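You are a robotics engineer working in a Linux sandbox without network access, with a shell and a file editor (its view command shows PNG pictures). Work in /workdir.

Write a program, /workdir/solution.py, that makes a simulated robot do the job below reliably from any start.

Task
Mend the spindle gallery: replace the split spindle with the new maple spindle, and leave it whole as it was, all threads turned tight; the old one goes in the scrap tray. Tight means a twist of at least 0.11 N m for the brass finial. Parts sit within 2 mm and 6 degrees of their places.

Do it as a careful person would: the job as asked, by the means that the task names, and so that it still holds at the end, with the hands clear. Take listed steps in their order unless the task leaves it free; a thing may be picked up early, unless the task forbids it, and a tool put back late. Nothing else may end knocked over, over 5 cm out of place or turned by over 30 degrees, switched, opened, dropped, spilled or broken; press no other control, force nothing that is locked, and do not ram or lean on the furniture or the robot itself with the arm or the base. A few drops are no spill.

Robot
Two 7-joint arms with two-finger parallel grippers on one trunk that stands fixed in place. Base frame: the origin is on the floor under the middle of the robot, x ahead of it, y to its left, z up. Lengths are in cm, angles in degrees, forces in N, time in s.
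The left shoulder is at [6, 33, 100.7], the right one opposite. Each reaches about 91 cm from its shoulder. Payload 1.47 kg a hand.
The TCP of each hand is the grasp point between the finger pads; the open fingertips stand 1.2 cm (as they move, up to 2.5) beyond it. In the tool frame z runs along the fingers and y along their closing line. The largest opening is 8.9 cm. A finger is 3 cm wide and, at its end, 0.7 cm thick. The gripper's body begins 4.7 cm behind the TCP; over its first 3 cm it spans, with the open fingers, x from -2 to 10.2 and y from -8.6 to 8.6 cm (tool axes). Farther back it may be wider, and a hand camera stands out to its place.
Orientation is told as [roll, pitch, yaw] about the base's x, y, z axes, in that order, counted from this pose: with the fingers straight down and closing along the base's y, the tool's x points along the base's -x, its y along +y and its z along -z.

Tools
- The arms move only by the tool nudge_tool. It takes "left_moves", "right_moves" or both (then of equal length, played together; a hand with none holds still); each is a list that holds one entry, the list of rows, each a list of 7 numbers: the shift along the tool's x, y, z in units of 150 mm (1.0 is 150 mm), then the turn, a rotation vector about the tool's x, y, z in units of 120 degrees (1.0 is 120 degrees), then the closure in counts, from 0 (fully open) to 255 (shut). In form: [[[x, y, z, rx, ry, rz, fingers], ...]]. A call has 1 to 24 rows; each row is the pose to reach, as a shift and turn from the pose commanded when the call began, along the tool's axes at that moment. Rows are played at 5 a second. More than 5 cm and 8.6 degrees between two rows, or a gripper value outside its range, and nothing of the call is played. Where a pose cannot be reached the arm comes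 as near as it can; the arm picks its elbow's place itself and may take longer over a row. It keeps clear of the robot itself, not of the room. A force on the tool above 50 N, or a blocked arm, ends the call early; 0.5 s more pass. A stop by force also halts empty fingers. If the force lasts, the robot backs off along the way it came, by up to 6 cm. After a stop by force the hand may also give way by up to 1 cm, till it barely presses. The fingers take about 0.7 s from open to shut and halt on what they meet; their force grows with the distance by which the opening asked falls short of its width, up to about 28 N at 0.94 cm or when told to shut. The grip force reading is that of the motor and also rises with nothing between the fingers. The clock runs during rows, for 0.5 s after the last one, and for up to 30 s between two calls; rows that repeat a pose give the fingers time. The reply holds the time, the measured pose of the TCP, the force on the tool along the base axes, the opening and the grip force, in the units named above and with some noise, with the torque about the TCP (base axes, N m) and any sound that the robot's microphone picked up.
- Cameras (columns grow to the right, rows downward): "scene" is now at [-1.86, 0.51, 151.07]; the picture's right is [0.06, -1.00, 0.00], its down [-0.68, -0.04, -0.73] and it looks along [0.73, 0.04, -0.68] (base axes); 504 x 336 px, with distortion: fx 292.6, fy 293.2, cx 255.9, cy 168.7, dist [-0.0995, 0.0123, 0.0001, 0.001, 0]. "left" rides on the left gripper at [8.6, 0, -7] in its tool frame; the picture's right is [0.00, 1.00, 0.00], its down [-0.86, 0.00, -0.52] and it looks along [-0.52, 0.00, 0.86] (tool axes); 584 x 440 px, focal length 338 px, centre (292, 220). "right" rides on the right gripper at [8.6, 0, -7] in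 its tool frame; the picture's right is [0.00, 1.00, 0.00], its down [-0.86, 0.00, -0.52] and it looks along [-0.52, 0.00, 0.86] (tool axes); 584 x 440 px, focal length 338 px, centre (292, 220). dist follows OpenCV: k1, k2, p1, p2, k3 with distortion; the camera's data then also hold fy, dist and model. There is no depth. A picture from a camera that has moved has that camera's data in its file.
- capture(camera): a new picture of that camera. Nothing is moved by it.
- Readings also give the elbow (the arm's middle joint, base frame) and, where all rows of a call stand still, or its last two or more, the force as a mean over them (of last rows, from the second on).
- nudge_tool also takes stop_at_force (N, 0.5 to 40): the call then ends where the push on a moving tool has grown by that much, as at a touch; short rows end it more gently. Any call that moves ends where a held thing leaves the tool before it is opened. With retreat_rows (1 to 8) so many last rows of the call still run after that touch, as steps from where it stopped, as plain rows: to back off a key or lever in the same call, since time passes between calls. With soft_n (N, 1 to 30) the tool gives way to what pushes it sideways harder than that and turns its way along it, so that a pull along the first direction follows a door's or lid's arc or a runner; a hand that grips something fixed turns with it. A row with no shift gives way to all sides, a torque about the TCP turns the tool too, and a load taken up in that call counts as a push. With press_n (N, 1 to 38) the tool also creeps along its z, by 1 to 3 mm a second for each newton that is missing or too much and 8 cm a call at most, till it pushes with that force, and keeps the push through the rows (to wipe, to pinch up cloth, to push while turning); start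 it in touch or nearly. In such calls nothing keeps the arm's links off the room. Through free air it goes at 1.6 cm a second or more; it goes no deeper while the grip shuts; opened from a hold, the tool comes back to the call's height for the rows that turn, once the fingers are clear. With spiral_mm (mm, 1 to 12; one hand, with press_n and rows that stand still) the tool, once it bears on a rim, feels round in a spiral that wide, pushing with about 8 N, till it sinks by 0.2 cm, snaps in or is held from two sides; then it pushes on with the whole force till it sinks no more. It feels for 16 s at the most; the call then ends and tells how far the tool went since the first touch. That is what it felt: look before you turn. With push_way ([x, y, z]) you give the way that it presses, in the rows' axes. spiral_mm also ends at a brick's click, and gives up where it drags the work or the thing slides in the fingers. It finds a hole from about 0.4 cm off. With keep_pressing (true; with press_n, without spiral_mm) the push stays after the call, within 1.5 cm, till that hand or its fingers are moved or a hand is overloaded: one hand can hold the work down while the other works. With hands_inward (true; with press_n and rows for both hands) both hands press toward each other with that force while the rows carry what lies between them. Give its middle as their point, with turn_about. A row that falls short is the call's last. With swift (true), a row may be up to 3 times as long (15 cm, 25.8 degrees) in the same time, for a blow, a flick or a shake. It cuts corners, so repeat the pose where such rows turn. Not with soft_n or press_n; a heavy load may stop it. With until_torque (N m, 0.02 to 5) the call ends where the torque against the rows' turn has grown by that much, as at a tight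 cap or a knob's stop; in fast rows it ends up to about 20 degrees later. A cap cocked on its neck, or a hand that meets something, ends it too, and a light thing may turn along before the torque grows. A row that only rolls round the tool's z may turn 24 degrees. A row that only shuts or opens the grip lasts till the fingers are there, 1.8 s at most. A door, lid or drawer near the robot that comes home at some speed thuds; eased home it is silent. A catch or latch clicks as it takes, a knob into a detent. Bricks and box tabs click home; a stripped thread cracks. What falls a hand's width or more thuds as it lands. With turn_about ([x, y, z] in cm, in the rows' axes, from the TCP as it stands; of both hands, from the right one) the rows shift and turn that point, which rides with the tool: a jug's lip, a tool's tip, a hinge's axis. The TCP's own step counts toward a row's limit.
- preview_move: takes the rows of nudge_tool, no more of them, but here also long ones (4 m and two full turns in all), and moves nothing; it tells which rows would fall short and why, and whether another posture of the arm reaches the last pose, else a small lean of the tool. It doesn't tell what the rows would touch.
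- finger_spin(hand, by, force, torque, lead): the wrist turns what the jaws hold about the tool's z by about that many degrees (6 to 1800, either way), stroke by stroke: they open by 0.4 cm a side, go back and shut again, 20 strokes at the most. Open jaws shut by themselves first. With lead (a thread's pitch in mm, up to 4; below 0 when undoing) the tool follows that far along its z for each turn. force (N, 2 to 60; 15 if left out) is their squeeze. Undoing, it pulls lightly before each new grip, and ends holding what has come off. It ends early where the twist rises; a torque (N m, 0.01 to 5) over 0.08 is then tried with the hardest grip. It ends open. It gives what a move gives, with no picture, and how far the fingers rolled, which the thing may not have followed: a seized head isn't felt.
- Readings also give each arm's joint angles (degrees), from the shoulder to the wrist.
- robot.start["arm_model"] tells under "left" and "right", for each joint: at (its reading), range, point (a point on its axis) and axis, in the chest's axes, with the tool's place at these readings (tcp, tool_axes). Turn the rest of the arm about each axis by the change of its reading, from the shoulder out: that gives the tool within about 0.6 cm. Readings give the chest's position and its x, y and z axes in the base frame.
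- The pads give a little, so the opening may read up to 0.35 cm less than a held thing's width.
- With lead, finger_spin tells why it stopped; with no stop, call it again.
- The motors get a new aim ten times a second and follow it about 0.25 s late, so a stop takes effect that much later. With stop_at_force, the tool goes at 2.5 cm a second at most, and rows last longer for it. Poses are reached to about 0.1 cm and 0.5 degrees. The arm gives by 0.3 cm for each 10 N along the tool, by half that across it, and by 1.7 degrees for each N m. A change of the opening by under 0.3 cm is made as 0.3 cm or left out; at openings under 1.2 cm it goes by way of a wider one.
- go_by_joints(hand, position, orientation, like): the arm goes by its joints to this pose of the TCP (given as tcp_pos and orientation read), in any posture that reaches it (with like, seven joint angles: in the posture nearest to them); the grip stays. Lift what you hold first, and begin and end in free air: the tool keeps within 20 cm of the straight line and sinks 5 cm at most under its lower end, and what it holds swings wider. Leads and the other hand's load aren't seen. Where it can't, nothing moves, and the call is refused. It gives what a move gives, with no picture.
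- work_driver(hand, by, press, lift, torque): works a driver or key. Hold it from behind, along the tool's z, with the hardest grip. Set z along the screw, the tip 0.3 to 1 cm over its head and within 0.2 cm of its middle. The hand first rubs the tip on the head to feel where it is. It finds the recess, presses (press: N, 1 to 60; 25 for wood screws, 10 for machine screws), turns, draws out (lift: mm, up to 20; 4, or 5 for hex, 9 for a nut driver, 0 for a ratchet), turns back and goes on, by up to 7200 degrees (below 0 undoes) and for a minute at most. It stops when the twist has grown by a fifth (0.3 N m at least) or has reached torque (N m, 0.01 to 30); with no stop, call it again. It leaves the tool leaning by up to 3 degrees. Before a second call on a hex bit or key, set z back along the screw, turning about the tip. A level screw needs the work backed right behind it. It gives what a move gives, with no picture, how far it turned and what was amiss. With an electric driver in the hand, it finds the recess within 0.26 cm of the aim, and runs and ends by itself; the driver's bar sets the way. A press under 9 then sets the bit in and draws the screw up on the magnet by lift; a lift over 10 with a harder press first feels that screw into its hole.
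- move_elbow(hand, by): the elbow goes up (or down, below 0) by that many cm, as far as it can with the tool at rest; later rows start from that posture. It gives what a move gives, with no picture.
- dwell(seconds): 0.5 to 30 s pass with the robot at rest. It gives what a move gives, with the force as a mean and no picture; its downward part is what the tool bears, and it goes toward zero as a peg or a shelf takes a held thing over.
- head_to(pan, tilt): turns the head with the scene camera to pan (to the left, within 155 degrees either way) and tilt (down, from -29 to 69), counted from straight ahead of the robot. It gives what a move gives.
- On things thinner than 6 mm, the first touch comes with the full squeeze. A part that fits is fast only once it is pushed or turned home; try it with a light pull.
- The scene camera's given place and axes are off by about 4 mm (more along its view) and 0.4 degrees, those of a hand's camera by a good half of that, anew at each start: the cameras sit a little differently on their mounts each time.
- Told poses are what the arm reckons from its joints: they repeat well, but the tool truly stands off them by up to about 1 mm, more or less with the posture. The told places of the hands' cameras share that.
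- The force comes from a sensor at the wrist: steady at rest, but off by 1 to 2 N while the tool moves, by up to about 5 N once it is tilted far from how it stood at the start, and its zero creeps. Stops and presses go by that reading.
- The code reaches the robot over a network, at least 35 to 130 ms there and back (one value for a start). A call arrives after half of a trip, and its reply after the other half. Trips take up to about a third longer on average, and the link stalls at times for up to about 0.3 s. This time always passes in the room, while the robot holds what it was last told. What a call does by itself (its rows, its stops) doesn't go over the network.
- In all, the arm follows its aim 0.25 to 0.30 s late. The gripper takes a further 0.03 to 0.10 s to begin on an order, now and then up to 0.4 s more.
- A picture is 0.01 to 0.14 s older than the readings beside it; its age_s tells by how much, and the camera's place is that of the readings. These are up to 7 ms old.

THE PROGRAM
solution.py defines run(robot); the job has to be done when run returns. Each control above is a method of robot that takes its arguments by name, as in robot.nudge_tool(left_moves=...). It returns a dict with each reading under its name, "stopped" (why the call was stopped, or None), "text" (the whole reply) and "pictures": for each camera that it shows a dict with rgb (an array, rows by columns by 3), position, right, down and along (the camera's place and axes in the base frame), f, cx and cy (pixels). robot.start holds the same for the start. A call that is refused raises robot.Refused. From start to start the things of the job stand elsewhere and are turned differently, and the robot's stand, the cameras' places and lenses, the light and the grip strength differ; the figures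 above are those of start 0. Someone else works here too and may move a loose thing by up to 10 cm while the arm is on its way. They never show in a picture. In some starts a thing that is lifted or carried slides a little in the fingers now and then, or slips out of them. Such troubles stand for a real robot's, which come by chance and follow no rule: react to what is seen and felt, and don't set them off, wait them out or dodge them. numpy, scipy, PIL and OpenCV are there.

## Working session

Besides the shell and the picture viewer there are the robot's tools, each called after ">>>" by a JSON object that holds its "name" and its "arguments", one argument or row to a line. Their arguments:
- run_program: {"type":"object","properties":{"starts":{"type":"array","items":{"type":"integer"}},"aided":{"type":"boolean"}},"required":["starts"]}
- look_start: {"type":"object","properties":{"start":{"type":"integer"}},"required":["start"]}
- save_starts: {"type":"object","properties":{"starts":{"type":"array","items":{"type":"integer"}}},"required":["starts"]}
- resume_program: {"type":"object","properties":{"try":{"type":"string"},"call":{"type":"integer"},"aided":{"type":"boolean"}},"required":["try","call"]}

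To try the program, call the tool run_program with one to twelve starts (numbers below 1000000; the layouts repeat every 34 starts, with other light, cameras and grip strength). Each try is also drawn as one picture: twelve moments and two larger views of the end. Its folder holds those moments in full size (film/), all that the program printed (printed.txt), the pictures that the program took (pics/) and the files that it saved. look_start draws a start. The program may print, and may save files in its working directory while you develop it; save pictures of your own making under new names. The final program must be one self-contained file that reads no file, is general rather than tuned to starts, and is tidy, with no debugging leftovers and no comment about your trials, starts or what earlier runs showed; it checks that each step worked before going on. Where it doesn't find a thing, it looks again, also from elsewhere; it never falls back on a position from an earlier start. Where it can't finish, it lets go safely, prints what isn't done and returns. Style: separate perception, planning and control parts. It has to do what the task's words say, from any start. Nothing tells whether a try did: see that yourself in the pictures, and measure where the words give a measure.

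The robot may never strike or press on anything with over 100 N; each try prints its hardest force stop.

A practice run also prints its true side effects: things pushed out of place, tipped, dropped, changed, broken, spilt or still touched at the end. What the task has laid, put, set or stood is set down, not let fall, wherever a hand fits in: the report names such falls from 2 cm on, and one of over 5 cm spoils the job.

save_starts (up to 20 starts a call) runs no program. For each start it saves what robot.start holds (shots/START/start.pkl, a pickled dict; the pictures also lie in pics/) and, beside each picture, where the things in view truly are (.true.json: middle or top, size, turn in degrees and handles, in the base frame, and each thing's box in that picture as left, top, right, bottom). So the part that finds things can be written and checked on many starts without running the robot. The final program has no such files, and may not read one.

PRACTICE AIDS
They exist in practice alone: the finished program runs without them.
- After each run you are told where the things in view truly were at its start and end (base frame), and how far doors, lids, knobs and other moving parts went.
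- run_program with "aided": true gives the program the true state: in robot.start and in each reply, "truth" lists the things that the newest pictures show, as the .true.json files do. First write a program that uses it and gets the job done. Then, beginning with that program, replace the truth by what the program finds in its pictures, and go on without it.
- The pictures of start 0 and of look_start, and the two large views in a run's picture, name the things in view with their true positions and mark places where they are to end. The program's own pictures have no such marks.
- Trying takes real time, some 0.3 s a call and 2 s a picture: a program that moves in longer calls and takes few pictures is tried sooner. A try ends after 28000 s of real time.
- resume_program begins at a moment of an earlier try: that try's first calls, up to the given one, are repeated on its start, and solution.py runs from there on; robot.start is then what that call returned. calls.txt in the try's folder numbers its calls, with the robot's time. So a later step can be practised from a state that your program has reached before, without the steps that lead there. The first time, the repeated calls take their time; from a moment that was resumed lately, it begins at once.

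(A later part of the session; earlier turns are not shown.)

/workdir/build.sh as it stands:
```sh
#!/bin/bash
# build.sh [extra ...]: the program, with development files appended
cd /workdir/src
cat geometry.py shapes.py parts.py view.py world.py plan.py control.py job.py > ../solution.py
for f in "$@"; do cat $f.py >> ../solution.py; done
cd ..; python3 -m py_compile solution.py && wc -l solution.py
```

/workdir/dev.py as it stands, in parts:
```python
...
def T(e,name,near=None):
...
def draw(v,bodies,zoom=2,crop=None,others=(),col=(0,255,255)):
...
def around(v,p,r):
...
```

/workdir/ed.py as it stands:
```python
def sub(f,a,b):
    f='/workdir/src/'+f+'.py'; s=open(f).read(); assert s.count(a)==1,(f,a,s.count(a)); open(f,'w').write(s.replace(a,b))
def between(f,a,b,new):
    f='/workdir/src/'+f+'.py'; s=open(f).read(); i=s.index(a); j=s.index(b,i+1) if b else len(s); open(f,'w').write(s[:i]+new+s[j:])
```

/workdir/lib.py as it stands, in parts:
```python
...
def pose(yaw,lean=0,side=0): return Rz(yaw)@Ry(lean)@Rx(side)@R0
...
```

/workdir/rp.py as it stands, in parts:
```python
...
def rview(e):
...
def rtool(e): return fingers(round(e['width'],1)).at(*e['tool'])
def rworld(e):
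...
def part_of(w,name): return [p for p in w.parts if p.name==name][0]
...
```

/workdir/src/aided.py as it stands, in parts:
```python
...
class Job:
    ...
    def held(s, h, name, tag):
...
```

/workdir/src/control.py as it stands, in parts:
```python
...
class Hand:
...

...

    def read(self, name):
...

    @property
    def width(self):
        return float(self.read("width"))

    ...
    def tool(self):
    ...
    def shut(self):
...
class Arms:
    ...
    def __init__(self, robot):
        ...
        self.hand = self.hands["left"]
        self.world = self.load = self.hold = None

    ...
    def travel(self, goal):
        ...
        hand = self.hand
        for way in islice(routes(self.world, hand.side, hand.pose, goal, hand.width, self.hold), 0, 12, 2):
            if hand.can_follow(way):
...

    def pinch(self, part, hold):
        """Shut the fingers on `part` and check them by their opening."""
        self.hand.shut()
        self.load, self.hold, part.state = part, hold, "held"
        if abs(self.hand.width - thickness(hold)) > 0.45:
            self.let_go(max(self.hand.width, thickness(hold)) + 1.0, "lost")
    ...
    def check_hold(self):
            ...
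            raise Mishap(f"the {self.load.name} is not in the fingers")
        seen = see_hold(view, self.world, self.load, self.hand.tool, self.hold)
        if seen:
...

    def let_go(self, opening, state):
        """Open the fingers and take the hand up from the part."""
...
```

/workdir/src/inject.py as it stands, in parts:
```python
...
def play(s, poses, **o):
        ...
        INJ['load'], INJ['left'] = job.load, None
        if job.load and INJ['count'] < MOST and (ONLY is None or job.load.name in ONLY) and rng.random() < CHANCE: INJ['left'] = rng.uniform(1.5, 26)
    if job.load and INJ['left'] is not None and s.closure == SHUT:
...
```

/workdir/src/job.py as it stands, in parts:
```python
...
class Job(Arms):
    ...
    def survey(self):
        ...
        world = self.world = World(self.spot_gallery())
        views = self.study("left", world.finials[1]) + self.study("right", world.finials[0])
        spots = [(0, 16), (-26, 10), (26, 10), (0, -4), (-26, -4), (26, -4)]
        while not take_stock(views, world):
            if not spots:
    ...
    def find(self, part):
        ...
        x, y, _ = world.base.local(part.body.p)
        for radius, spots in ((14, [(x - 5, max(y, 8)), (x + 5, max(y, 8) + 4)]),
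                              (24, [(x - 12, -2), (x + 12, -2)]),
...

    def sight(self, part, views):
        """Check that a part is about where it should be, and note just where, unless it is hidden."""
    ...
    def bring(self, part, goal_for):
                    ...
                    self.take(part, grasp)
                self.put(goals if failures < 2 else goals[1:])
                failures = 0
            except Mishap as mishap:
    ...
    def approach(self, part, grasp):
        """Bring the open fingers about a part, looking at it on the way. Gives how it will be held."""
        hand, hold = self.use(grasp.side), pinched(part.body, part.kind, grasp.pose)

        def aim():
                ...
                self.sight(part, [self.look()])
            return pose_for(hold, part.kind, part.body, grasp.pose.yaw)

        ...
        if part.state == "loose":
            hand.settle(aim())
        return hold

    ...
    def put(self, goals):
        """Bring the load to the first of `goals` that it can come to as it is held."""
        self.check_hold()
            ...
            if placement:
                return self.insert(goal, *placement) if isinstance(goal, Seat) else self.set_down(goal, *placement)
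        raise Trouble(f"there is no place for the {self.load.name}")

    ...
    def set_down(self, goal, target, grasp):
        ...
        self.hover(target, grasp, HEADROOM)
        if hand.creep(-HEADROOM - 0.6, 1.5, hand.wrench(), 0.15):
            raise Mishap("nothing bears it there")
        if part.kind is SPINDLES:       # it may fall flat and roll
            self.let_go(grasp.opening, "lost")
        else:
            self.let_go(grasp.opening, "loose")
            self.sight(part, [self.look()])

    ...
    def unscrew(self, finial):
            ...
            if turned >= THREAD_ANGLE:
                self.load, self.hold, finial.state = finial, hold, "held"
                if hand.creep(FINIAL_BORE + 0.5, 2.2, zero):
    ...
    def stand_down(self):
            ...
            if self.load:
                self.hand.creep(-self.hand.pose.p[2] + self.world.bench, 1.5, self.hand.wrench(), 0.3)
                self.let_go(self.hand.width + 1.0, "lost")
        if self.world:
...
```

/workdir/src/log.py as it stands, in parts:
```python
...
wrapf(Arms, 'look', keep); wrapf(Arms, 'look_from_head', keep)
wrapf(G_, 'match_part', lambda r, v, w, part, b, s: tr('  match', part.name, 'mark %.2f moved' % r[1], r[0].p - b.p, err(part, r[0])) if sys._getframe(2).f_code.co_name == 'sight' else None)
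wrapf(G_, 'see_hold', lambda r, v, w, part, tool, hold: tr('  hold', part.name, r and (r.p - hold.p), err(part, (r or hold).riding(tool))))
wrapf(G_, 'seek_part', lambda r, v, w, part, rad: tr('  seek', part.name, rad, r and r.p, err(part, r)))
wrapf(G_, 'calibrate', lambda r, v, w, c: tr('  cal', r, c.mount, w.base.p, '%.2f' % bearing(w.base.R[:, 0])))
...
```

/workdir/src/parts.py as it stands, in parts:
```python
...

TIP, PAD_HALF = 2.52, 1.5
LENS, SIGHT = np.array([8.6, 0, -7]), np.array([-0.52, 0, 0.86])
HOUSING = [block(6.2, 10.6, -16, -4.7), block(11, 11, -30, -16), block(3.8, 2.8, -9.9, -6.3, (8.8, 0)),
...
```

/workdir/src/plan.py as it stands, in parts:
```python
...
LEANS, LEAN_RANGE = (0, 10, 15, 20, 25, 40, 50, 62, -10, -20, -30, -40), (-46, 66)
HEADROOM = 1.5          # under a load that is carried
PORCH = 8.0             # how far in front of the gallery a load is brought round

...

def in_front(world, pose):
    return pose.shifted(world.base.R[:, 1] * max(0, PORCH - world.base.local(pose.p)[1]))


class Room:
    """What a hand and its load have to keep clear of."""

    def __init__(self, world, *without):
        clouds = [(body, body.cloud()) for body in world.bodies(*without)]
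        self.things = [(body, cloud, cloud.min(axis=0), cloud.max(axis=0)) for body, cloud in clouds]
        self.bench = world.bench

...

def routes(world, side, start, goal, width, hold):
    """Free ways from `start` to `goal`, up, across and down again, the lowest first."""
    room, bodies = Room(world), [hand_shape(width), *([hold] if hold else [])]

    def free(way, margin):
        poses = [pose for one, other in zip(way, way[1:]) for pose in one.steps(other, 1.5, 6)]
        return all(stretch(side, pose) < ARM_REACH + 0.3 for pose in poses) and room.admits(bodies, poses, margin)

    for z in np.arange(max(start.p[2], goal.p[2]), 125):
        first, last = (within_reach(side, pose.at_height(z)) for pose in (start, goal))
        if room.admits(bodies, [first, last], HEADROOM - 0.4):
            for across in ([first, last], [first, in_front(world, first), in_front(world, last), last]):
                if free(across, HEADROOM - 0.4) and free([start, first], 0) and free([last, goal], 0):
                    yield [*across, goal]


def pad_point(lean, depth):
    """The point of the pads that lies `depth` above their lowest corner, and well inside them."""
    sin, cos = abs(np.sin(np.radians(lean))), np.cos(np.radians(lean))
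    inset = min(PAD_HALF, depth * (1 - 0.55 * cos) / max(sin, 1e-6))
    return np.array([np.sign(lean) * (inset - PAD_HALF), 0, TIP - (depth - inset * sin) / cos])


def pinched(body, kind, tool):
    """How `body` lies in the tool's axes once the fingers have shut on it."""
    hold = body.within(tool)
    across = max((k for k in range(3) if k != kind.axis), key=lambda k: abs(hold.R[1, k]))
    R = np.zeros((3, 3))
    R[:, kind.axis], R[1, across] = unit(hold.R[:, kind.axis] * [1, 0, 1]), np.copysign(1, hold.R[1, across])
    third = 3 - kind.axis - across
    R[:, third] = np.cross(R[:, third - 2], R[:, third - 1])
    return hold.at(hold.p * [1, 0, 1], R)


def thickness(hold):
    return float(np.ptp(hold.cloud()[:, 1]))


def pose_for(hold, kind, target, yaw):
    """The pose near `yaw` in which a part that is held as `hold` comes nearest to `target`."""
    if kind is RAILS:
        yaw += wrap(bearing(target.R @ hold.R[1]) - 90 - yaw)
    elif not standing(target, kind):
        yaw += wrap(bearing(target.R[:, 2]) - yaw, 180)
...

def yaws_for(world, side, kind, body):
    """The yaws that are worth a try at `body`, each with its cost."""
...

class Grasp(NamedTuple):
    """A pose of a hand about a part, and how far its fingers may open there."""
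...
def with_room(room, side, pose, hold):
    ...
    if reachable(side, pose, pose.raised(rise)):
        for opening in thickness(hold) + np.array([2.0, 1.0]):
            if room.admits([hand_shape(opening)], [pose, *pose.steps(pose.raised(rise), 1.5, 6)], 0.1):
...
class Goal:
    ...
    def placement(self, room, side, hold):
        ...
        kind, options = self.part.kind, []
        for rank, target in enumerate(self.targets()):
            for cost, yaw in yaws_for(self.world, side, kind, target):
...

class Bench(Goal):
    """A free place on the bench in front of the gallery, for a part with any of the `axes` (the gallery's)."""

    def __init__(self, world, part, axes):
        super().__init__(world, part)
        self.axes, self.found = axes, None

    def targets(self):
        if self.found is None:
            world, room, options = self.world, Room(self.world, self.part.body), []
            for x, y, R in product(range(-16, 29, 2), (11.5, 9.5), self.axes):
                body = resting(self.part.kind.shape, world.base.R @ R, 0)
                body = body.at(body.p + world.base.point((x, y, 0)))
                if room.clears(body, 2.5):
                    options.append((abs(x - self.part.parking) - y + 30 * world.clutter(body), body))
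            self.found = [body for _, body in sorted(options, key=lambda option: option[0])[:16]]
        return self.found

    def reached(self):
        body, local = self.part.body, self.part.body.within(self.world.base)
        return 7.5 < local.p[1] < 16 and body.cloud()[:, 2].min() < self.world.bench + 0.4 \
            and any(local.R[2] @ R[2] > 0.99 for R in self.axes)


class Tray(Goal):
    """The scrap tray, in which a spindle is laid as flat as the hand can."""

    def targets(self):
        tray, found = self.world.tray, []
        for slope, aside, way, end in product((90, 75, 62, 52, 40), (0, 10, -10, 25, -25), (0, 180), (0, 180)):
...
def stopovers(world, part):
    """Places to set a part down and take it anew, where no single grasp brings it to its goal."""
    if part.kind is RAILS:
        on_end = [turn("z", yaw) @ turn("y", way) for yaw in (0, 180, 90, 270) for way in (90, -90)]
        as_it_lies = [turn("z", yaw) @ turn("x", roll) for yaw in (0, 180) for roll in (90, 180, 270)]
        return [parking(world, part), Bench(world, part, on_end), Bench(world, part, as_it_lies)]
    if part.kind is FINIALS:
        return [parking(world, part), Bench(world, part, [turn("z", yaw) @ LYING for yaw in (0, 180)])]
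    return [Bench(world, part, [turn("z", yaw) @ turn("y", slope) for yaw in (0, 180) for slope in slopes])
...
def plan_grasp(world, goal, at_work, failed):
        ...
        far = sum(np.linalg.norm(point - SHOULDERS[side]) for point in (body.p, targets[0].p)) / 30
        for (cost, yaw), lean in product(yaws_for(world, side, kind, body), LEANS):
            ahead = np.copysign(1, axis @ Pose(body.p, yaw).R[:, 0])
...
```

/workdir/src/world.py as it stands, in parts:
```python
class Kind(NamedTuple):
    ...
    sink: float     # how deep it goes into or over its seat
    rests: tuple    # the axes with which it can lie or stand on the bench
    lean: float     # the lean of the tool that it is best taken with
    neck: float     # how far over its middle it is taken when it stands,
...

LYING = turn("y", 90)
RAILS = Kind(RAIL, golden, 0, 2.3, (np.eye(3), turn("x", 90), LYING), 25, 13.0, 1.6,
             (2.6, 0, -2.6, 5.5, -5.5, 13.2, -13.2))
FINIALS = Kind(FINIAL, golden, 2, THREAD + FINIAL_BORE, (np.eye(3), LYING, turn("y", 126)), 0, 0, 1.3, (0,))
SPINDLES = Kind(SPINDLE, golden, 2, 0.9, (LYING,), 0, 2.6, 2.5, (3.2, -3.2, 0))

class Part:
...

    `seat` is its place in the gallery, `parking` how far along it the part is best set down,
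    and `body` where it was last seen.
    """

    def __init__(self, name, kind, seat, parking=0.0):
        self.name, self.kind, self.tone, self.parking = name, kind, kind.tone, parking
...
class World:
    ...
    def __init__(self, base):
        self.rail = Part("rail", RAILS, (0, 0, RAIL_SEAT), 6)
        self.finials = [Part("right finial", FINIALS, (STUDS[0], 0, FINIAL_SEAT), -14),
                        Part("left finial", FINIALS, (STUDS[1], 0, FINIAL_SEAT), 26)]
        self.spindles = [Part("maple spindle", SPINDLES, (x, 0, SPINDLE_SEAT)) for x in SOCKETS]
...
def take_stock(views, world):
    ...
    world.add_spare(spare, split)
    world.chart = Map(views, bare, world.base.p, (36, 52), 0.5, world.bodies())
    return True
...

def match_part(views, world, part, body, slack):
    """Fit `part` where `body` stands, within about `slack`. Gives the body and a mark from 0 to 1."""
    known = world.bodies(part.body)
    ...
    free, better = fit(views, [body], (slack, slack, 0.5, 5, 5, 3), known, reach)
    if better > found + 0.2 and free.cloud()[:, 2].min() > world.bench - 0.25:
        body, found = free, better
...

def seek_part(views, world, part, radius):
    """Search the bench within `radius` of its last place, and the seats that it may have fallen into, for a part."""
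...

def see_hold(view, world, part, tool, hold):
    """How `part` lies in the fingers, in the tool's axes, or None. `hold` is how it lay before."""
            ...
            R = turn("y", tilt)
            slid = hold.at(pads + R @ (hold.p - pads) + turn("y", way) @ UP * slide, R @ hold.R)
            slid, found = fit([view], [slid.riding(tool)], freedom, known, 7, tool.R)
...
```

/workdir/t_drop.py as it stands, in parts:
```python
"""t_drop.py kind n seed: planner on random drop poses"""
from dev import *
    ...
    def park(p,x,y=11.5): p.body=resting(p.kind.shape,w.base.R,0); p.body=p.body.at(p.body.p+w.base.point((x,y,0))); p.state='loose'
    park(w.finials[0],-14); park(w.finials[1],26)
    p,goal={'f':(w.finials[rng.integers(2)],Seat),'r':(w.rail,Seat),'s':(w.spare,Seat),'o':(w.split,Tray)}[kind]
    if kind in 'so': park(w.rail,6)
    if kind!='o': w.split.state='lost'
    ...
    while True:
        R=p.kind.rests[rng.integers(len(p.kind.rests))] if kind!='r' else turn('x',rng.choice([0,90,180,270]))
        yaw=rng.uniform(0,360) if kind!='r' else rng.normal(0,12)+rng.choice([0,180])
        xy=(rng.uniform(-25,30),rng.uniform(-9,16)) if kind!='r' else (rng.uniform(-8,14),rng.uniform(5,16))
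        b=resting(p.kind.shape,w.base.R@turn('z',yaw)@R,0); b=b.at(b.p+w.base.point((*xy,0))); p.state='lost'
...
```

View /workdir/pics/a.png

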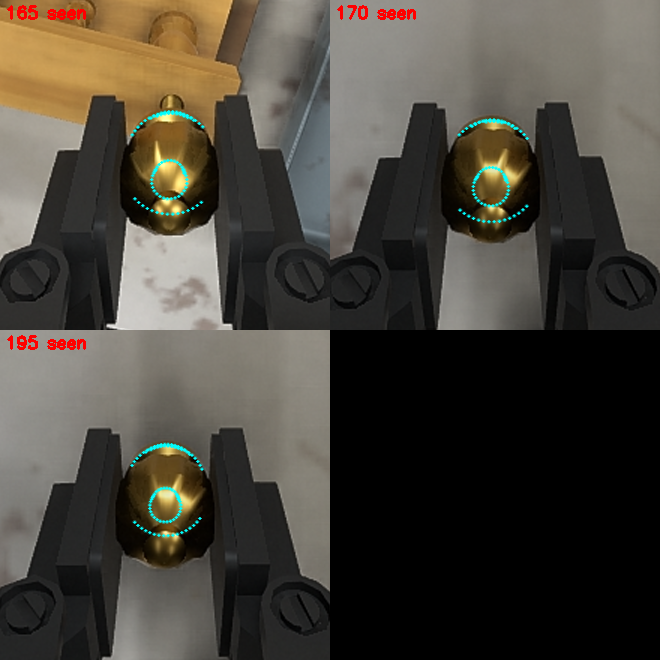

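```bash
cd /workdir && cat > t_fh.py <<'E'
from rp import *
import glob,multiprocessing as mp
def one(r):
    out=[]
    try: L=load(r)
    except Exception: return out
    first=None
    for e in L:
        if not e['load']: first=None
        if not e['load'] or 'finial' not in e['load'] or 'check_hold' not in e['tag'] or e['width']<1: continue
        w=rworld(e); v=rview(e); t=rtool(e); p=part_of(w,e['load'])
        if first is None: first=FINIAL.at(*e['hold'])
        hold=first; known=w.bodies(); pads=np.array([0,0,TIP-1.2]); fr=(0.3,0.15,0.5,0,3,0)
        b,m=fit([v],[hold.riding(t)],fr,known,6,t.R)
        tt=T(e,'brass finial',b.p); err=np.linalg.norm(b.p+0.12*b.R[:,2]-tt['centre'])
        ln=lambda b:Edges(v,[b],known).length.sum()
        alt=[]
        for way,slide,tilt in product((0,-30,30,-60),(0.4,0.8,1.2,1.7,2.3),(0,-10,10,-22,22)):
            R=turn('y',tilt); s=hold.at(pads+R@(hold.p-pads)+turn('y',way)@UP*slide,R@hold.R)
            if tilt and (way or slide>1): continue
            s,f=fit([v],[s.riding(t)],fr,known,7,t.R)
            if np.linalg.norm(s.p-b.p)>0.35: alt.append((f,f*ln(s),tilt))
        a=np.array(alt); z=a[a[:,2]==0]
        out.append((r,e['n'],round(np.degrees(np.arccos(-t.R[2,2]))),err,m,m*ln(b),z[:,0].max(),z[:,1].max(),a[:,0].max(),a[:,1].max()))
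    return out
rs=[d[5:] for d in sorted(glob.glob('runs/033*')+glob.glob('runs/029*')+glob.glob('runs/034*'))]
with mp.Pool(2) as P: R=sum(P.map(one,rs),[])
pickle.dump(R,open('/tmp/fh.pkl','wb'))
a=np.array([x[2:] for x in R]); print(len(a))
for nm,s in (('lean0',a[:,0]<5),('leaned',a[:,0]>=5)):
    b=a[s]; q=[0,5,50,95,100]
    print(nm,len(b),'err',np.percentile(b[:,1],q),'mark',np.percentile(b[:,2],q),'\n alt-mark',np.percentile(b[:,4]-b[:,2],q),'alt/len',np.percentile(b[:,5]/b[:,3],q),'\n tilted',np.percentile(b[:,6]-b[:,2],q),np.percentile(b[:,7]/b[:,3],q))
for x in sorted(R,key=lambda x:-x[7]/x[5])[:10]: print(x[:3],np.array(x[3:]))
E
time python3 t_fh.py
```

```text
289
lean0 213 err [0.02 0.08 0.15 0.32 0.52] mark [0.36 0.78 0.81 0.84 0.85] 
 alt-mark [-0.42 -0.35 -0.23 -0.15  0.47] alt/len [0.47 0.55 0.72 0.83 2.37] 
 tilted [-0.35 -0.27 -0.21 -0.14  0.47] [0.55 0.6  0.72 0.85 2.37]
leaned 76 err [0.04 0.09 0.22 0.49 0.53] mark [0.41 0.45 0.69 0.8  0.81] 
 alt-mark [-0.31 -0.22 -0.09  0.3   0.33] alt/len [0.63 0.69 0.83 1.67 1.82] 
 tilted [-0.3  -0.2  -0.07  0.3   0.33] [0.66 0.7  0.85 1.67 1.82]
('029_start1', 99, 0) [  0.38   0.36 112.54   0.83 266.54   0.83 266.54]
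('033_start121', 180, 2) [  0.52   0.37 118.51   0.82 278.39   0.82 278.39]
('033_start121', 176, 0) [  0.47   0.41 137.55   0.79 268.45   0.79 268.45]
('034_start123', 452, 27) [  0.44   0.45 139.57   0.78 254.33   0.78 254.33]
('034_start123', 481, 25) [  0.39   0.45 142.65   0.76 247.37   0.76 247.37]
('034_start123', 338, 26) [  0.34   0.46 144.62   0.77 247.48   0.77 247.48]
('034_start123', 573, 26) [  0.39   0.48 150.9    0.79 252.72   0.79 252.72]
('034_start123', 514, 26) [  0.32   0.49 154.94   0.78 258.07   0.78 258.07]
('034_start123', 423, 26) [  0.5    0.48 149.32   0.76 241.72   0.76 241.72]
('034_start123', 366, 26) [  0.44   0.49 151.8    0.76 245.45   0.76 245.45]
real	2m13.056s
user	4m16.754s
sys	0m0.550s
```

```bash
cd /workdir && python3 - <<'E'
from rp import *
R=pickle.load(open('/tmp/fh.pkl','rb'))
for x in sorted([x for x in R if x[2]>=5 and (x[0]!='034_start123' or x[1]<200)],key=lambda x:x[4]-x[8])[:12]: print(x[:3],np.array(x[3:]))
ims=[]
for r,n in (('034_start123',165),('034_start128',None),('033_start116',None)):
    L=load(r); e=[e for e in L if (e['n']==n if n else e['load']=='right finial')][0]; v=rview(e); w=rworld(e); t=rtool(e); h=FINIAL.at(*e['hold'])
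    b,m=fit([v],[h.riding(t)],(0.3,0.15,0.5,0,3,0),w.bodies(),6,t.R)
    ims.append(lab(draw(v,[b],2.5,around(v,b.p,66)),'%s %.2f'%(r,m)))
cv2.imwrite('pics/a.png',np.hstack(ims)[...,::-1])
E
```

```text
('034_start123', 195, 29) [  0.27   0.51 156.13   0.65 188.52   0.65 188.52]
('034_start123', 170, 28) [  0.27   0.44 139.35   0.51 155.9    0.56 155.9 ]
('034_start123', 199, 28) [  0.31   0.47 150.24   0.5  156.04   0.58 156.04]
('033_start116', 132, 15) [  0.19   0.41 127.45   0.48 149.44   0.48 149.44]
('034_start123', 165, 15) [  0.15   0.52 165.8    0.51 156.13   0.58 156.13]
('034_start126', 130, 23) [  0.11   0.68 194.59   0.69 181.43   0.69 181.43]
('034_start131', 206, 30) [  0.23   0.57 152.9    0.55 138.76   0.55 151.28]
('034_start126', 126, 25) [  0.08   0.71 203.98   0.68 176.02   0.68 176.02]
('029_start107', 161, 15) [  0.19   0.75 240.6    0.61 183.41   0.72 183.41]
('034_start128', 164, 15) [  0.16   0.77 253.47   0.63 198.45   0.72 198.45]
('034_start125', 576, 50) [  0.18   0.74 217.5    0.69 202.25   0.69 202.25]
('034_start125', 580, 42) [  0.09   0.71 206.95   0.64 187.15   0.64 187.15]
```

View /workdir/pics/a.png

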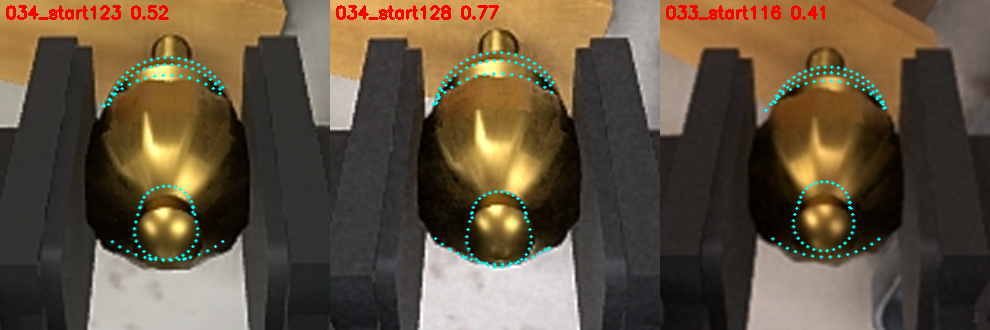

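```bash
cd /workdir && python3 - <<'E'
from ed import *
# ---- hold
between('world','def see_hold',None,'''def see_hold(view, world, part, tool, holds):
    """How `part` lies in the fingers, in the tool's axes, or None. `holds` are the ways in which it lay before."""
    known, pads, hold = world.bodies(), np.array([0, 0, TIP - 1.2]), holds[-1]
    freedom = (0.3, 0.15, 0.5, 0, 3, 0.5 if part.kind is RAILS else 0)

    def match(guess, reach):
        return fit([view], [guess.riding(tool)], freedom, known, reach, tool.R)

    best, most = max((match(guess, 6) for guess in holds), key=mark_of)
    if most < 0.7:
        best, most = max(((best, most), *(match(hold.at(hold.p + (x, 0, z)), 4) for x, z in NUDGES)), key=mark_of)
    if most < 0.65:
        tilts, least = (0,) if part.kind is FINIALS else (0, -10, 10, -22, 22), max(most + 0.15, 0.6)
        for way, slide, tilt in product((0, -30, 30, -60), (0.4, 0.8, 1.2, 1.7, 2.3), tilts):
            R = turn("y", tilt)
            slid, found = match(hold.at(pads + R @ (hold.p - pads) + turn("y", way) @ UP * slide, R @ hold.R), 7)
            if found - abs(tilt) / 400 > least:
                best, most, least = slid, found, found - abs(tilt) / 400
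    return best.within(tool) if most > 0.45 else None
''')
sub('world','''LYING = turn("y", 90)
''','''LYING = turn("y", 90)
NUDGES = ((0.12, 0), (-0.12, 0), (0, 0.2), (0, -0.2))
''')
sub('world','(np.eye(3), turn("x", 90), LYING), 25, 13.0, 1.6,\n             (2.6, 0, -2.6, 5.5, -5.5, 13.2, -13.2))','(np.eye(3), turn("x", 90)), (2, 5, 9), 25, 0, 0,\n             (2.6, 0, -2.6, 5.5, -5.5))')
sub('world','turn("y", 126)), 0, 0, 1.3, (0,))','turn("y", 126)), (), 0, 0, 1.3, (0,))')
sub('world','(LYING,), 0, 2.6, 2.5','(LYING, np.eye(3)), (8, 16, 26, 38), 0, 2.6, 2.5')
sub('world','''    rests: tuple    # the axes with which it can lie or stand on the bench
''','''    rests: tuple    # the axes with which it can lie or stand on the bench,
    slopes: tuple   # and the slopes at which it may lean on something
''')
sub('world','''    `seat` is its place in the gallery, `parking` how far along it the part is best set down,
    and `body` where it was last seen.''','''    `seat` is its place in the gallery and `parking` where it is best set down, both in the gallery's
    axes. `body` is where it was last seen.''')
sub('world','parking=0.0','parking=(0, 12)')
sub('world','RAIL_SEAT), 6)','RAIL_SEAT), (46, 12))')
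sub('world','FINIAL_SEAT), -14)','FINIAL_SEAT), (-17, 12))')
sub('world','FINIAL_SEAT), 26)','FINIAL_SEAT), (33, 2))')
sub('world','world.chart = Map(views, bare, world.base.p, (36, 52)','world.chart = Map(views, bare, world.base.p, (36, 70)')
between('world','def seek_part','def see_hold','''def leaning(body, kind, slope):
    """A lying `body` with one end raised, so that it has `slope`."""
    axis = body.R[:, kind.axis]
    raised = resting(kind.shape, rotation(np.cross(axis, UP) * slope) @ body.R, body.cloud()[:, 2].min())
    return raised.at(raised.p + body.p * [1, 1, 0])


def seek_part(views, world, part, radius):
    """Search within `radius` of a part's last place, and the seats that it may have fallen into.

    Gives the best match and its mark.
    """
    kind = part.kind
    half = max(radius, np.abs(kind.shape.cloud()).max() + radius / 2) + 4
    chart = Map(views, part.tone, part.body.p, (half, half), 0.25, world.bodies(world.tray))
    seat = part.seat.riding(world.base)
    guesses, propped = [seat.at(seat.p + UP * kind.sink * k) for k in (0, 0.5, 1)], []
    if kind is SPINDLES:
        guesses.append(SPINDLE.at(world.holder.p + UP * SPARE_SEAT))
    for R in kind.rests:
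        lowest = resting(kind.shape, R, world.bench)
        upright, height = standing(lowest, kind), lowest.p[2] - world.bench
        yaws = [0] if upright else range(0, 180, 3 if kind is RAILS else 12)
        poses = [[lowest.at(lowest.p, turn("z", yaw) @ R)] for yaw in yaws]
        for score, body in chart.search(poses, world.bench + height * np.array([0.5, 1, 1.4]), 0.9, 2):
            if (np.abs(world.tray.local(body.p)[:2]) < [7, 4]).all():
                body = body.at(body.p + UP * TRAY_FLOOR)
            if score > 0.15:
                step = 30 if kind is FINIALS and not upright else 360
                guesses += [body.at(body.p, turn("z", yaw) @ body.R) for yaw in range(0, 360, step)]
                propped += [leaning(body, kind, way * slope) for slope in kind.slopes * (not upright) for way in (1, -1)]
    body, mark = max((match_part(views, world, part, guess, 0.5) for guess in guesses), key=mark_of)
    for guess in propped if mark < 0.7 else ():
        other, better = match_part(views, world, part, guess, 0.6, 0)
        if better > mark + 0.05:
            body, mark = other, better
    return right_way_up(views, body) if kind is RAILS else body, mark


''')
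sub('world','''def match_part(views, world, part, body, slack):
    """Fit `part` where `body` stands, within about `slack`. Gives the body and a mark from 0 to 1."""''','''def match_part(views, world, part, body, slack, bias=0.2):
    """Fit `part` where `body` stands, within about `slack`. Gives the body and a mark from 0 to 1.

    It is taken to be higher, lower or tipped only if that fits better by `bias`.
    """''')
sub('world','found + 0.2 and','found + bias and')
# ---- plan
sub('plan','PORCH = 8.0             # how far in front of the gallery a load is brought round','PORCH, PORCH_END = 12.0, -19.0      # how far in front of the gallery a load is brought round, and to where')
between('plan','def in_front','class Room','''def in_front(world, pose):
    x, y, _ = world.base.local(pose.p)
    return pose.shifted(world.base.R @ [max(0, PORCH_END - x), max(0, PORCH - y), 0])


def crosses_gallery(world, start, goal):
    points = world.base.local(np.linspace(start.p, goal.p))[:, :2]
    return np.linalg.norm(points[-1] - points[0]) > 3 and (np.abs(points) < [-PORCH_END, PORCH - 3]).all(axis=1).any()


''')
between('plan','def routes','def pad_point','''def routes(world, side, start, goal, width, hold):
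    """Free ways from `start` to `goal`, in level legs that are as low as can be, and then higher ones.

    A load is rather brought round in front of the gallery than over it.
    """
    room, bodies = Room(world), [hand_shape(width), *([hold] if hold else [])]

    def free(one, other, margin):
        poses = [other, *one.steps(other, 1.5, 6)]
        return all(stretch(side, pose) < ARM_REACH + 0.3 for pose in poses) and room.admits(bodies, poses, margin)

    def leg(one, other, lowest):
        for z in np.arange(lowest, 125):
            first, last = (within_reach(side, pose.at_height(z)) for pose in (one, other))
            if free(first, first, HEADROOM - 0.4) and free(first, last, HEADROOM - 0.4):
                return [first, last]
        return []

    heights, out, back = (start.p[2], goal.p[2]), in_front(world, start), in_front(world, goal)
    direct = [(start, goal, max(heights))]
    around = [(start, out, heights[0]), (out, back, min(heights)), (back, goal, heights[1])]
    for extra in (0, 3, 7, 12):
        for plan in (around, direct) if hold and crosses_gallery(world, start, goal) else (direct, around):
            legs = [leg(one, other, z + extra) for one, other, z in plan]
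            way = [start, *(pose for poses in legs for pose in poses), goal]
            if all(legs) and all(free(one, other, 0) for one, other in zip(way[::2], way[1::2])):
                yield way[1:]


''')
between('plan','def pinched','def thickness','''def pinched(body, kind, tool):
    """How `body` lies in the tool's axes once the fingers have shut on it and turned it between them."""
    hold = body.within(tool)
    axis = hold.R[:, kind.axis]
    across = max((k for k in range(3) if k != kind.axis), key=lambda k: abs(hold.R[1, k]))
    R = np.zeros((3, 3))
    R[:, kind.axis], R[1, across] = unit(axis * [1, 0, 1]), np.copysign(1, hold.R[1, across])
    third = 3 - kind.axis - across
    R[:, third] = np.cross(R[:, third - 2], R[:, third - 1])
    along = (PADS - hold.p) @ axis
    return hold.at((hold.p + along * (axis - R[:, kind.axis])) * [1, 0, 1], R)


def following(pose, kind, before, after):
    """`pose`, which was planned about a part that stood as `before`, for the part as `after`."""
    angle = bearing(after.R[:, kind.axis]) - bearing(before.R[:, kind.axis])
    return pose.swung(before.p, 0 if standing(before, kind) else angle).shifted(after.p - before.p)


''')
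sub('parts','TIP, PAD_HALF = 2.52, 1.5\n','TIP, PAD_HALF, PADS = 2.52, 1.5, np.array([0, 0, 1.3])\n')
sub('world','known, pads, hold = world.bodies(), np.array([0, 0, TIP - 1.2]), holds[-1]','known, hold = world.bodies(), holds[-1]')
sub('world','hold.at(pads + R @ (hold.p - pads)','hold.at(PADS + R @ (hold.p - PADS)')
between('plan','def yaws_for','class Grasp','''def yaws_for(world, side, kind, body, askew=(0,)):
    """The yaws that are worth a try at `body`, each with its cost. A lying one may be met `askew`."""
    along, middle = bearing(world.base.R[:, 0]), free_yaw(side, body.p)
    liked = along + 180 * ((side == "left") != (kind is RAILS))
    if standing(body, kind):
        yaws = [(0, along + angle) for angle in range(0, 360, 15)]
    else:
        yaws = [(abs(off) / 8, bearing(body.R[:, kind.axis]) + way + off) for way in (0, 180) for off in askew]
    yaws = [(cost, middle + wrap(yaw - middle)) for cost, yaw in yaws]
    return [(cost + abs(yaw - liked) / 90, yaw) for cost, yaw in yaws]


''')
sub('plan','np.array([2.0, 1.0]):','np.array([2.0, 1.0, 3.0, 4.5]):')
sub('plan','product(yaws_for(world, side, kind, body), LEANS)','product(yaws_for(world, side, kind, body, ASKEW if kind is SPINDLES else (0,)), LEANS)')
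sub('plan','HEADROOM = 1.5 ','ASKEW = (0, 20, -20, 40, -40)\nHEADROOM = 1.5 ')
between('plan','class Bench','class Tray','''class Bench(Goal):
    """A free place on the bench, for a part with any of the `axes` (the gallery's)."""

    def __init__(self, world, part, axes):
        super().__init__(world, part)
        self.axes = axes

    def detour(self, body):
        return np.abs(self.world.base.local(body.p)[:2] - self.part.parking).sum()

    @cached_property
    def targets(self):
        world, room, options = self.world, Room(self.world, self.part.body), []
        spots = {self.part.parking, *product(range(-16, 50, 2), (12, 10)), *product(range(33, 50, 4), (2, 6))}
        for R in self.axes:
            lowest = resting(self.part.kind.shape, world.base.R @ R, 0)
            bodies = [lowest.at(lowest.p + world.base.point((*spot, 0))) for spot in spots]
            options += [(self.detour(body) + 30 * world.clutter(body), body) for body in bodies]
        bodies = (body for _, body in sorted(options, key=lambda option: option[0]) if room.clears(body, 2))
        return list(islice(bodies, 16))

    def reached(self):
        body = self.part.body
        return body.cloud()[:, 2].min() < self.world.bench + 0.4 and any(body.R[2] @ R[2] > 0.99 for R in self.axes) \\
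            and all(self.detour(body) < self.detour(best) + 6 for best in self.targets[:1])


''')
sub('plan','''lowest in which a spindle''' if False else '''as flat as the hand can."""

    def targets''','''as flat as the hand can."""

    @cached_property
    def targets''')
sub('plan','''    def targets(self):
        seat = self.part''','''    @property
    def targets(self):
        seat = self.part''')
s=open('src/plan.py').read().replace('.targets()','.targets'); open('src/plan.py','w').write(s)
s=open('src/job.py').read().replace('.targets()','.targets'); open('src/job.py','w').write(s)
between('plan','''    if part.kind is RAILS:
        on_end''','''    if part.kind is FINIALS:
        return [parking''','''    if part.kind is RAILS:
        return [parking(world, part)]
''')
# ---- control
sub('control','islice(routes(self.world, hand.side, hand.pose, goal, hand.width, self.hold), 0, 12, 2)','routes(self.world, hand.side, hand.pose, goal, hand.width, self.hold)')
sub('control','self.world = self.load = self.hold = None','self.world = self.load = self.hold = self.first_hold = None')
sub('control','''        self.hand.shut()
        self.load, self.hold, part.state = part, hold, "held"
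''','''        self.hand.shut()
        self.take_over(part, hold)
''')
sub('control','''    def pinch(self''','''    def take_over(self, part, hold):
        self.load, self.hold, self.first_hold, part.state = part, hold, hold, "held"

    def pinch(self''')
sub('control','self.hand.tool, self.hold)','self.hand.tool, [self.first_hold, self.hold])')
sub('job','self.load, self.hold, finial.state = finial, hold, "held"','self.take_over(finial, hold)')
# ---- job
sub('job','''        views = self.study("left", world.finials[1]) + self.study("right", world.finials[0])
''','''        views = self.study("left", world.finials[1])
        views += [self.look_at(world.base.point((*world.rail.parking, 0))), *self.study("right", world.finials[0])]
''')
between('job','''        for radius, spots in ((14''','''    def sight(self''','''        for radius, least, spots in ((14, 0.5, [(x - 5, max(y, 8)), (x + 5, max(y, 8) + 4)]),
                                     (24, 0.45, [(x - 10, -2), (x + 10, -2)]),
                                     (60, 0.45, [(-24, 12), (0, 14), (30, 12), (30, -8), (-24, -8)]),
                                     (14, 0.3, [])):
            views += [self.look_at(world.base.point((*spot, 0))) for spot in spots]
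            body, mark = seek_part(views, world, part, radius)
            if mark > least:
                part.body, part.state = body, "loose"
                return
        raise Trouble(f"the {part.name} is not to be found")

''')
sub('job','''        hand, hold = self.use(grasp.side), pinched(part.body, part.kind, grasp.pose)
''','''        planned, hand = part.body, self.use(grasp.side)
''')
sub('job','return pose_for(hold, part.kind, part.body, grasp.pose.yaw)','return following(grasp.pose, part.kind, planned, part.body)')
sub('job','''            hand.settle(aim())
        return hold''','''            hand.settle(aim())
        return pinched(planned, part.kind, grasp.pose)''')
sub('job','''        if hand.creep(-HEADROOM - 0.6, 1.5, hand.wrench(), 0.15):
            raise Mishap("nothing bears it there")
        if part.kind is SPINDLES:       # it may fall flat and roll
            self.let_go(grasp.opening, "lost")
        else:
            self.let_go(grasp.opening, "loose")
''','''        self.lower()
        if part.kind is SPINDLES:       # it may fall flat and roll
            self.let_go(grasp.opening, "lost")
        else:
            self.let_go(grasp.opening, "loose")
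            part.body = part.body.at(part.body.p + UP * (self.world.bench - part.body.cloud()[:, 2].min()))
''')
sub('control','''    def let_go(self''','''    def lower(self):
        """Lower the hand till the load or the fingers touch down."""
        hand = self.hand
        if hand.creep(self.world.bench - 0.6 - hand.tool.cloud()[:, 2].min(), 1.5, hand.wrench(), 0.15):
            raise Mishap("nothing bears it there")

    def let_go(self''')
sub('job','''                self.hand.creep(-self.hand.pose.p[2] + self.world.bench, 1.5, self.hand.wrench(), 0.3)
''','''                self.lower()
''')
sub('log',"lambda r, v, w, part, b, s: tr(","lambda r, v, w, part, b, s, bias=0: tr(")
sub('log',"lambda r, v, w, part, tool, hold: tr('  hold', part.name, r and (r.p - hold.p), err(part, (r or hold).riding(tool)))","lambda r, v, w, part, tool, hs: tr('  hold', part.name, r and (r.p - hs[-1].p), err(part, (r or hs[-1]).riding(tool)))")
sub('log',"rad, r and r.p, err(part, r)))","rad, 'mark %.2f' % r[1], w.base.local(r[0].p), err(part, r[0])))")
E
./build.sh log inject && time python3 t_plan.py 1 2 5 2>&1 | cut -c1-150
```

```text
1861 solution.py
(65, -4)
   right finial right span 240 [-12.8  -0.   13.8] y195 l0 o4.3 -> 0 [-17.   12.    2.8] y90 l0 o4.2 route (7, np.float64(96.2)) 0.2s
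   left finial left span 240 [12.8  0.  13.8] y165 l0 o4.3 -> 0 [33.   2.   2.8] y270 l0 o4.2 route (7, np.float64(96.2)) 0.1s
   rail left  [-2.5 -0.  12.7] y90 l25 o4.6 -> 0 [43.5 12.   3.1] y90 l25 o4.6 route (7, np.float64(96.5)) 0.1s
   split spindle right  [4.2 0.  8.7] y90 l0 o3.3 -> 0 [-24.5   4.8   3.9] y180 l62 o3.3 route (7, np.float64(91.1)) 0.2s
   new spindle left  [23.5  3.   7.7] y270 l0 o3.3 -> 0 [4.2 0.  8.7] y270 l0 o3.3 route (7, np.float64(90.1)) 0.1s
   rail left  [43.5 12.   3.1] y90 l25 o4.6 -> 0 [-2.5 -0.  12.7] y90 l25 o4.6 route (7, np.float64(86.9)) 0.1s
   left finial left  [33.   2.   2.8] y270 l0 o4.2 -> 0 [12.8  0.  13.8] y285 l0 o4.2 route (7, np.float64(85.2)) 0.1s
   right finial right  [-17.   12.    2.8] y90 l0 o4.2 -> 0 [-12.8  -0.   13.8] y315 l0 o4.2 route (7, np.float64(85.2)) 0.2s
(55, 11)
   right finial right span 240 [-12.8  -0.   13.8] y210 l0 o4.3 -> 0 [-17.   12.    2.8] y90 l0 o4.2 route (7, np.float64(96.2)) 0.1s
   left finial left span 240 [12.8  0.  13.8] y165 l0 o4.3 -> 0 [33.   2.   2.8] y270 l0 o4.2 route (7, np.float64(96.2)) 0.1s
   rail left  [-2.5 -0.  12.7] y90 l25 o4.6 -> 0 [43.5 12.   3.1] y90 l25 o4.6 route (7, np.float64(96.5)) 0.1s
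   split spindle left  [4.2 0.  8.7] y270 l0 o3.3 -> 0 [-24.5   4.8   3.9] y180 l62 o3.3 route (7, np.float64(91.1)) 0.2s
   new spindle left  [23.5  3.   7.7] y270 l0 o3.3 -> 0 [4.2 0.  8.7] y270 l0 o3.3 route (7, np.float64(90.1)) 0.1s
   rail left  [43.5 12.   3.1] y90 l25 o4.6 -> 0 [-2.5 -0.  12.7] y90 l25 o4.6 route (7, np.float64(86.9)) 0.1s
   left finial left  [33.   2.   2.8] y270 l0 o4.2 -> 0 [12.8  0.  13.8] y285 l0 o4.2 route (7, np.float64(85.2)) 0.1s
   right finial right  [-17.   12.    2.8] y90 l0 o4.2 -> 0 [-12.8  -0.   13.8] y330 l0 o4.2 route (7, np.float64(85.2)) 0.2s
(70, 16)
   right finial left span 90 [-12.6   0.4  14.1] y150 l15 o4.3 -> 0 [-17.4  12.    3.1] y270 l15 o4.2 route (7, np.float64(96.5)) 0.1s
   left finial left span 240 [12.8  0.  13.8] y180 l0 o4.3 -> 0 [33.   2.   2.8] y270 l0 o4.2 route (7, np.float64(96.2)) 0.1s
   rail left  [-2.5 -0.  12.7] y90 l25 o4.6 -> 0 [43.5 12.   3.1] y90 l25 o4.6 route (7, np.float64(96.5)) 0.1s
   split spindle left  [4.2 0.  8.7] y270 l0 o3.3 -> 0 [-24.5   4.8   3.9] y180 l62 o3.3 route (7, np.float64(91.1)) 0.2s
   new spindle left  [23.5  3.   7.7] y270 l0 o3.3 -> 0 [4.2 0.  8.7] y270 l0 o3.3 route (7, np.float64(90.1)) 0.1s
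   rail left  [43.5 12.   3.1] y90 l25 o4.6 -> 0 [-2.5 -0.  12.7] y90 l25 o4.6 route (7, np.float64(86.9)) 0.1s
   left finial left  [33.   2.   2.8] y270 l0 o4.2 -> 0 [12.8  0.  13.8] y300 l0 o4.2 route (7, np.float64(85.2)) 0.1s
   right finial left  [-17.3  12.    3. ] y270 l10 o4.2 -> 0 [-12.9   0.2  14. ] y195 l10 o4.2 route (7, np.float64(85.4)) 0.1s
real	0m3.429s
user	0m3.497s
sys	0m0.046s
```

```bash
cd /workdir && python3 - <<'E'
from ed import *
sub('job','''                self.put(goals if failures < 2 else goals[1:])
''','''                if self.put(goals if failures < 2 else goals[1:]) is goal and isinstance(goal, Bench):
                    return
''')
sub('job','''that it can come to as it is held."""''','''that it can come to as it is held. Gives that goal."""''')
sub('job','''                return self.insert(goal, *placement) if isinstance(goal, Seat) else self.set_down(goal, *placement)
''','''                (self.insert if isinstance(goal, Seat) else self.set_down)(goal, *placement)
                return goal
''')
s=open('t_drop.py').read()
s=s.replace("park(w.finials[0],-14); park(w.finials[1],26)","park(w.finials[0],-17,12); park(w.finials[1],33,2)").replace("park(w.rail,6)","park(w.rail,46,12)").replace("rng.uniform(-9,16)","rng.uniform(0,17)").replace("rng.choice([0,90,180,270])","0")
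open('t_drop.py','w').write(s)
E
./build.sh log inject; (timeout 500 python3 t_drop.py s 40 1 > /tmp/drop_s.txt; timeout 200 python3 t_drop.py r 20 1 > /tmp/drop_r.txt) & (timeout 400 python3 t_drop.py o 30 1 > /tmp/drop_o.txt;  timeout 300 python3 t_drop.py f 40 1 > /tmp/drop_f.txt) ; wait; tail -n 30 /tmp/drop_?.txt | grep -v "!!"
```

```text
1863 solution.py
==> /tmp/drop_f.txt <==
(65, 6) left finial [24.2  7.2] yaw 174 tilt 126 None 1s
(55, 11) right finial [-0.4  6.3] yaw 10 tilt 126 None 2s
(60, 1) right finial [18.1  4.3] yaw 104 tilt 90 None 1s
f bad 3 of 40

==> /tmp/drop_o.txt <==
o bad 0 of 30

==> /tmp/drop_r.txt <==
(60, 6) rail [5.  7.9] yaw 181 tilt 0 None 3s
(70, 11) rail [6.5 7.7] yaw 179 tilt 0 None 2s
r bad 2 of 20

==> /tmp/drop_s.txt <==
s bad 0 of 40
```

```bash
cd /workdir && sed -i "s/^CHANCE, MOST, ONLY = .*/CHANCE, MOST, ONLY = 0.6, 3, ('split spindle', 'new spindle')/; s/rng.uniform(1.5, 26)/rng.uniform(1.5, 48)/" src/inject.py && ./build.sh log inject
```

```text
1863 solution.py
```

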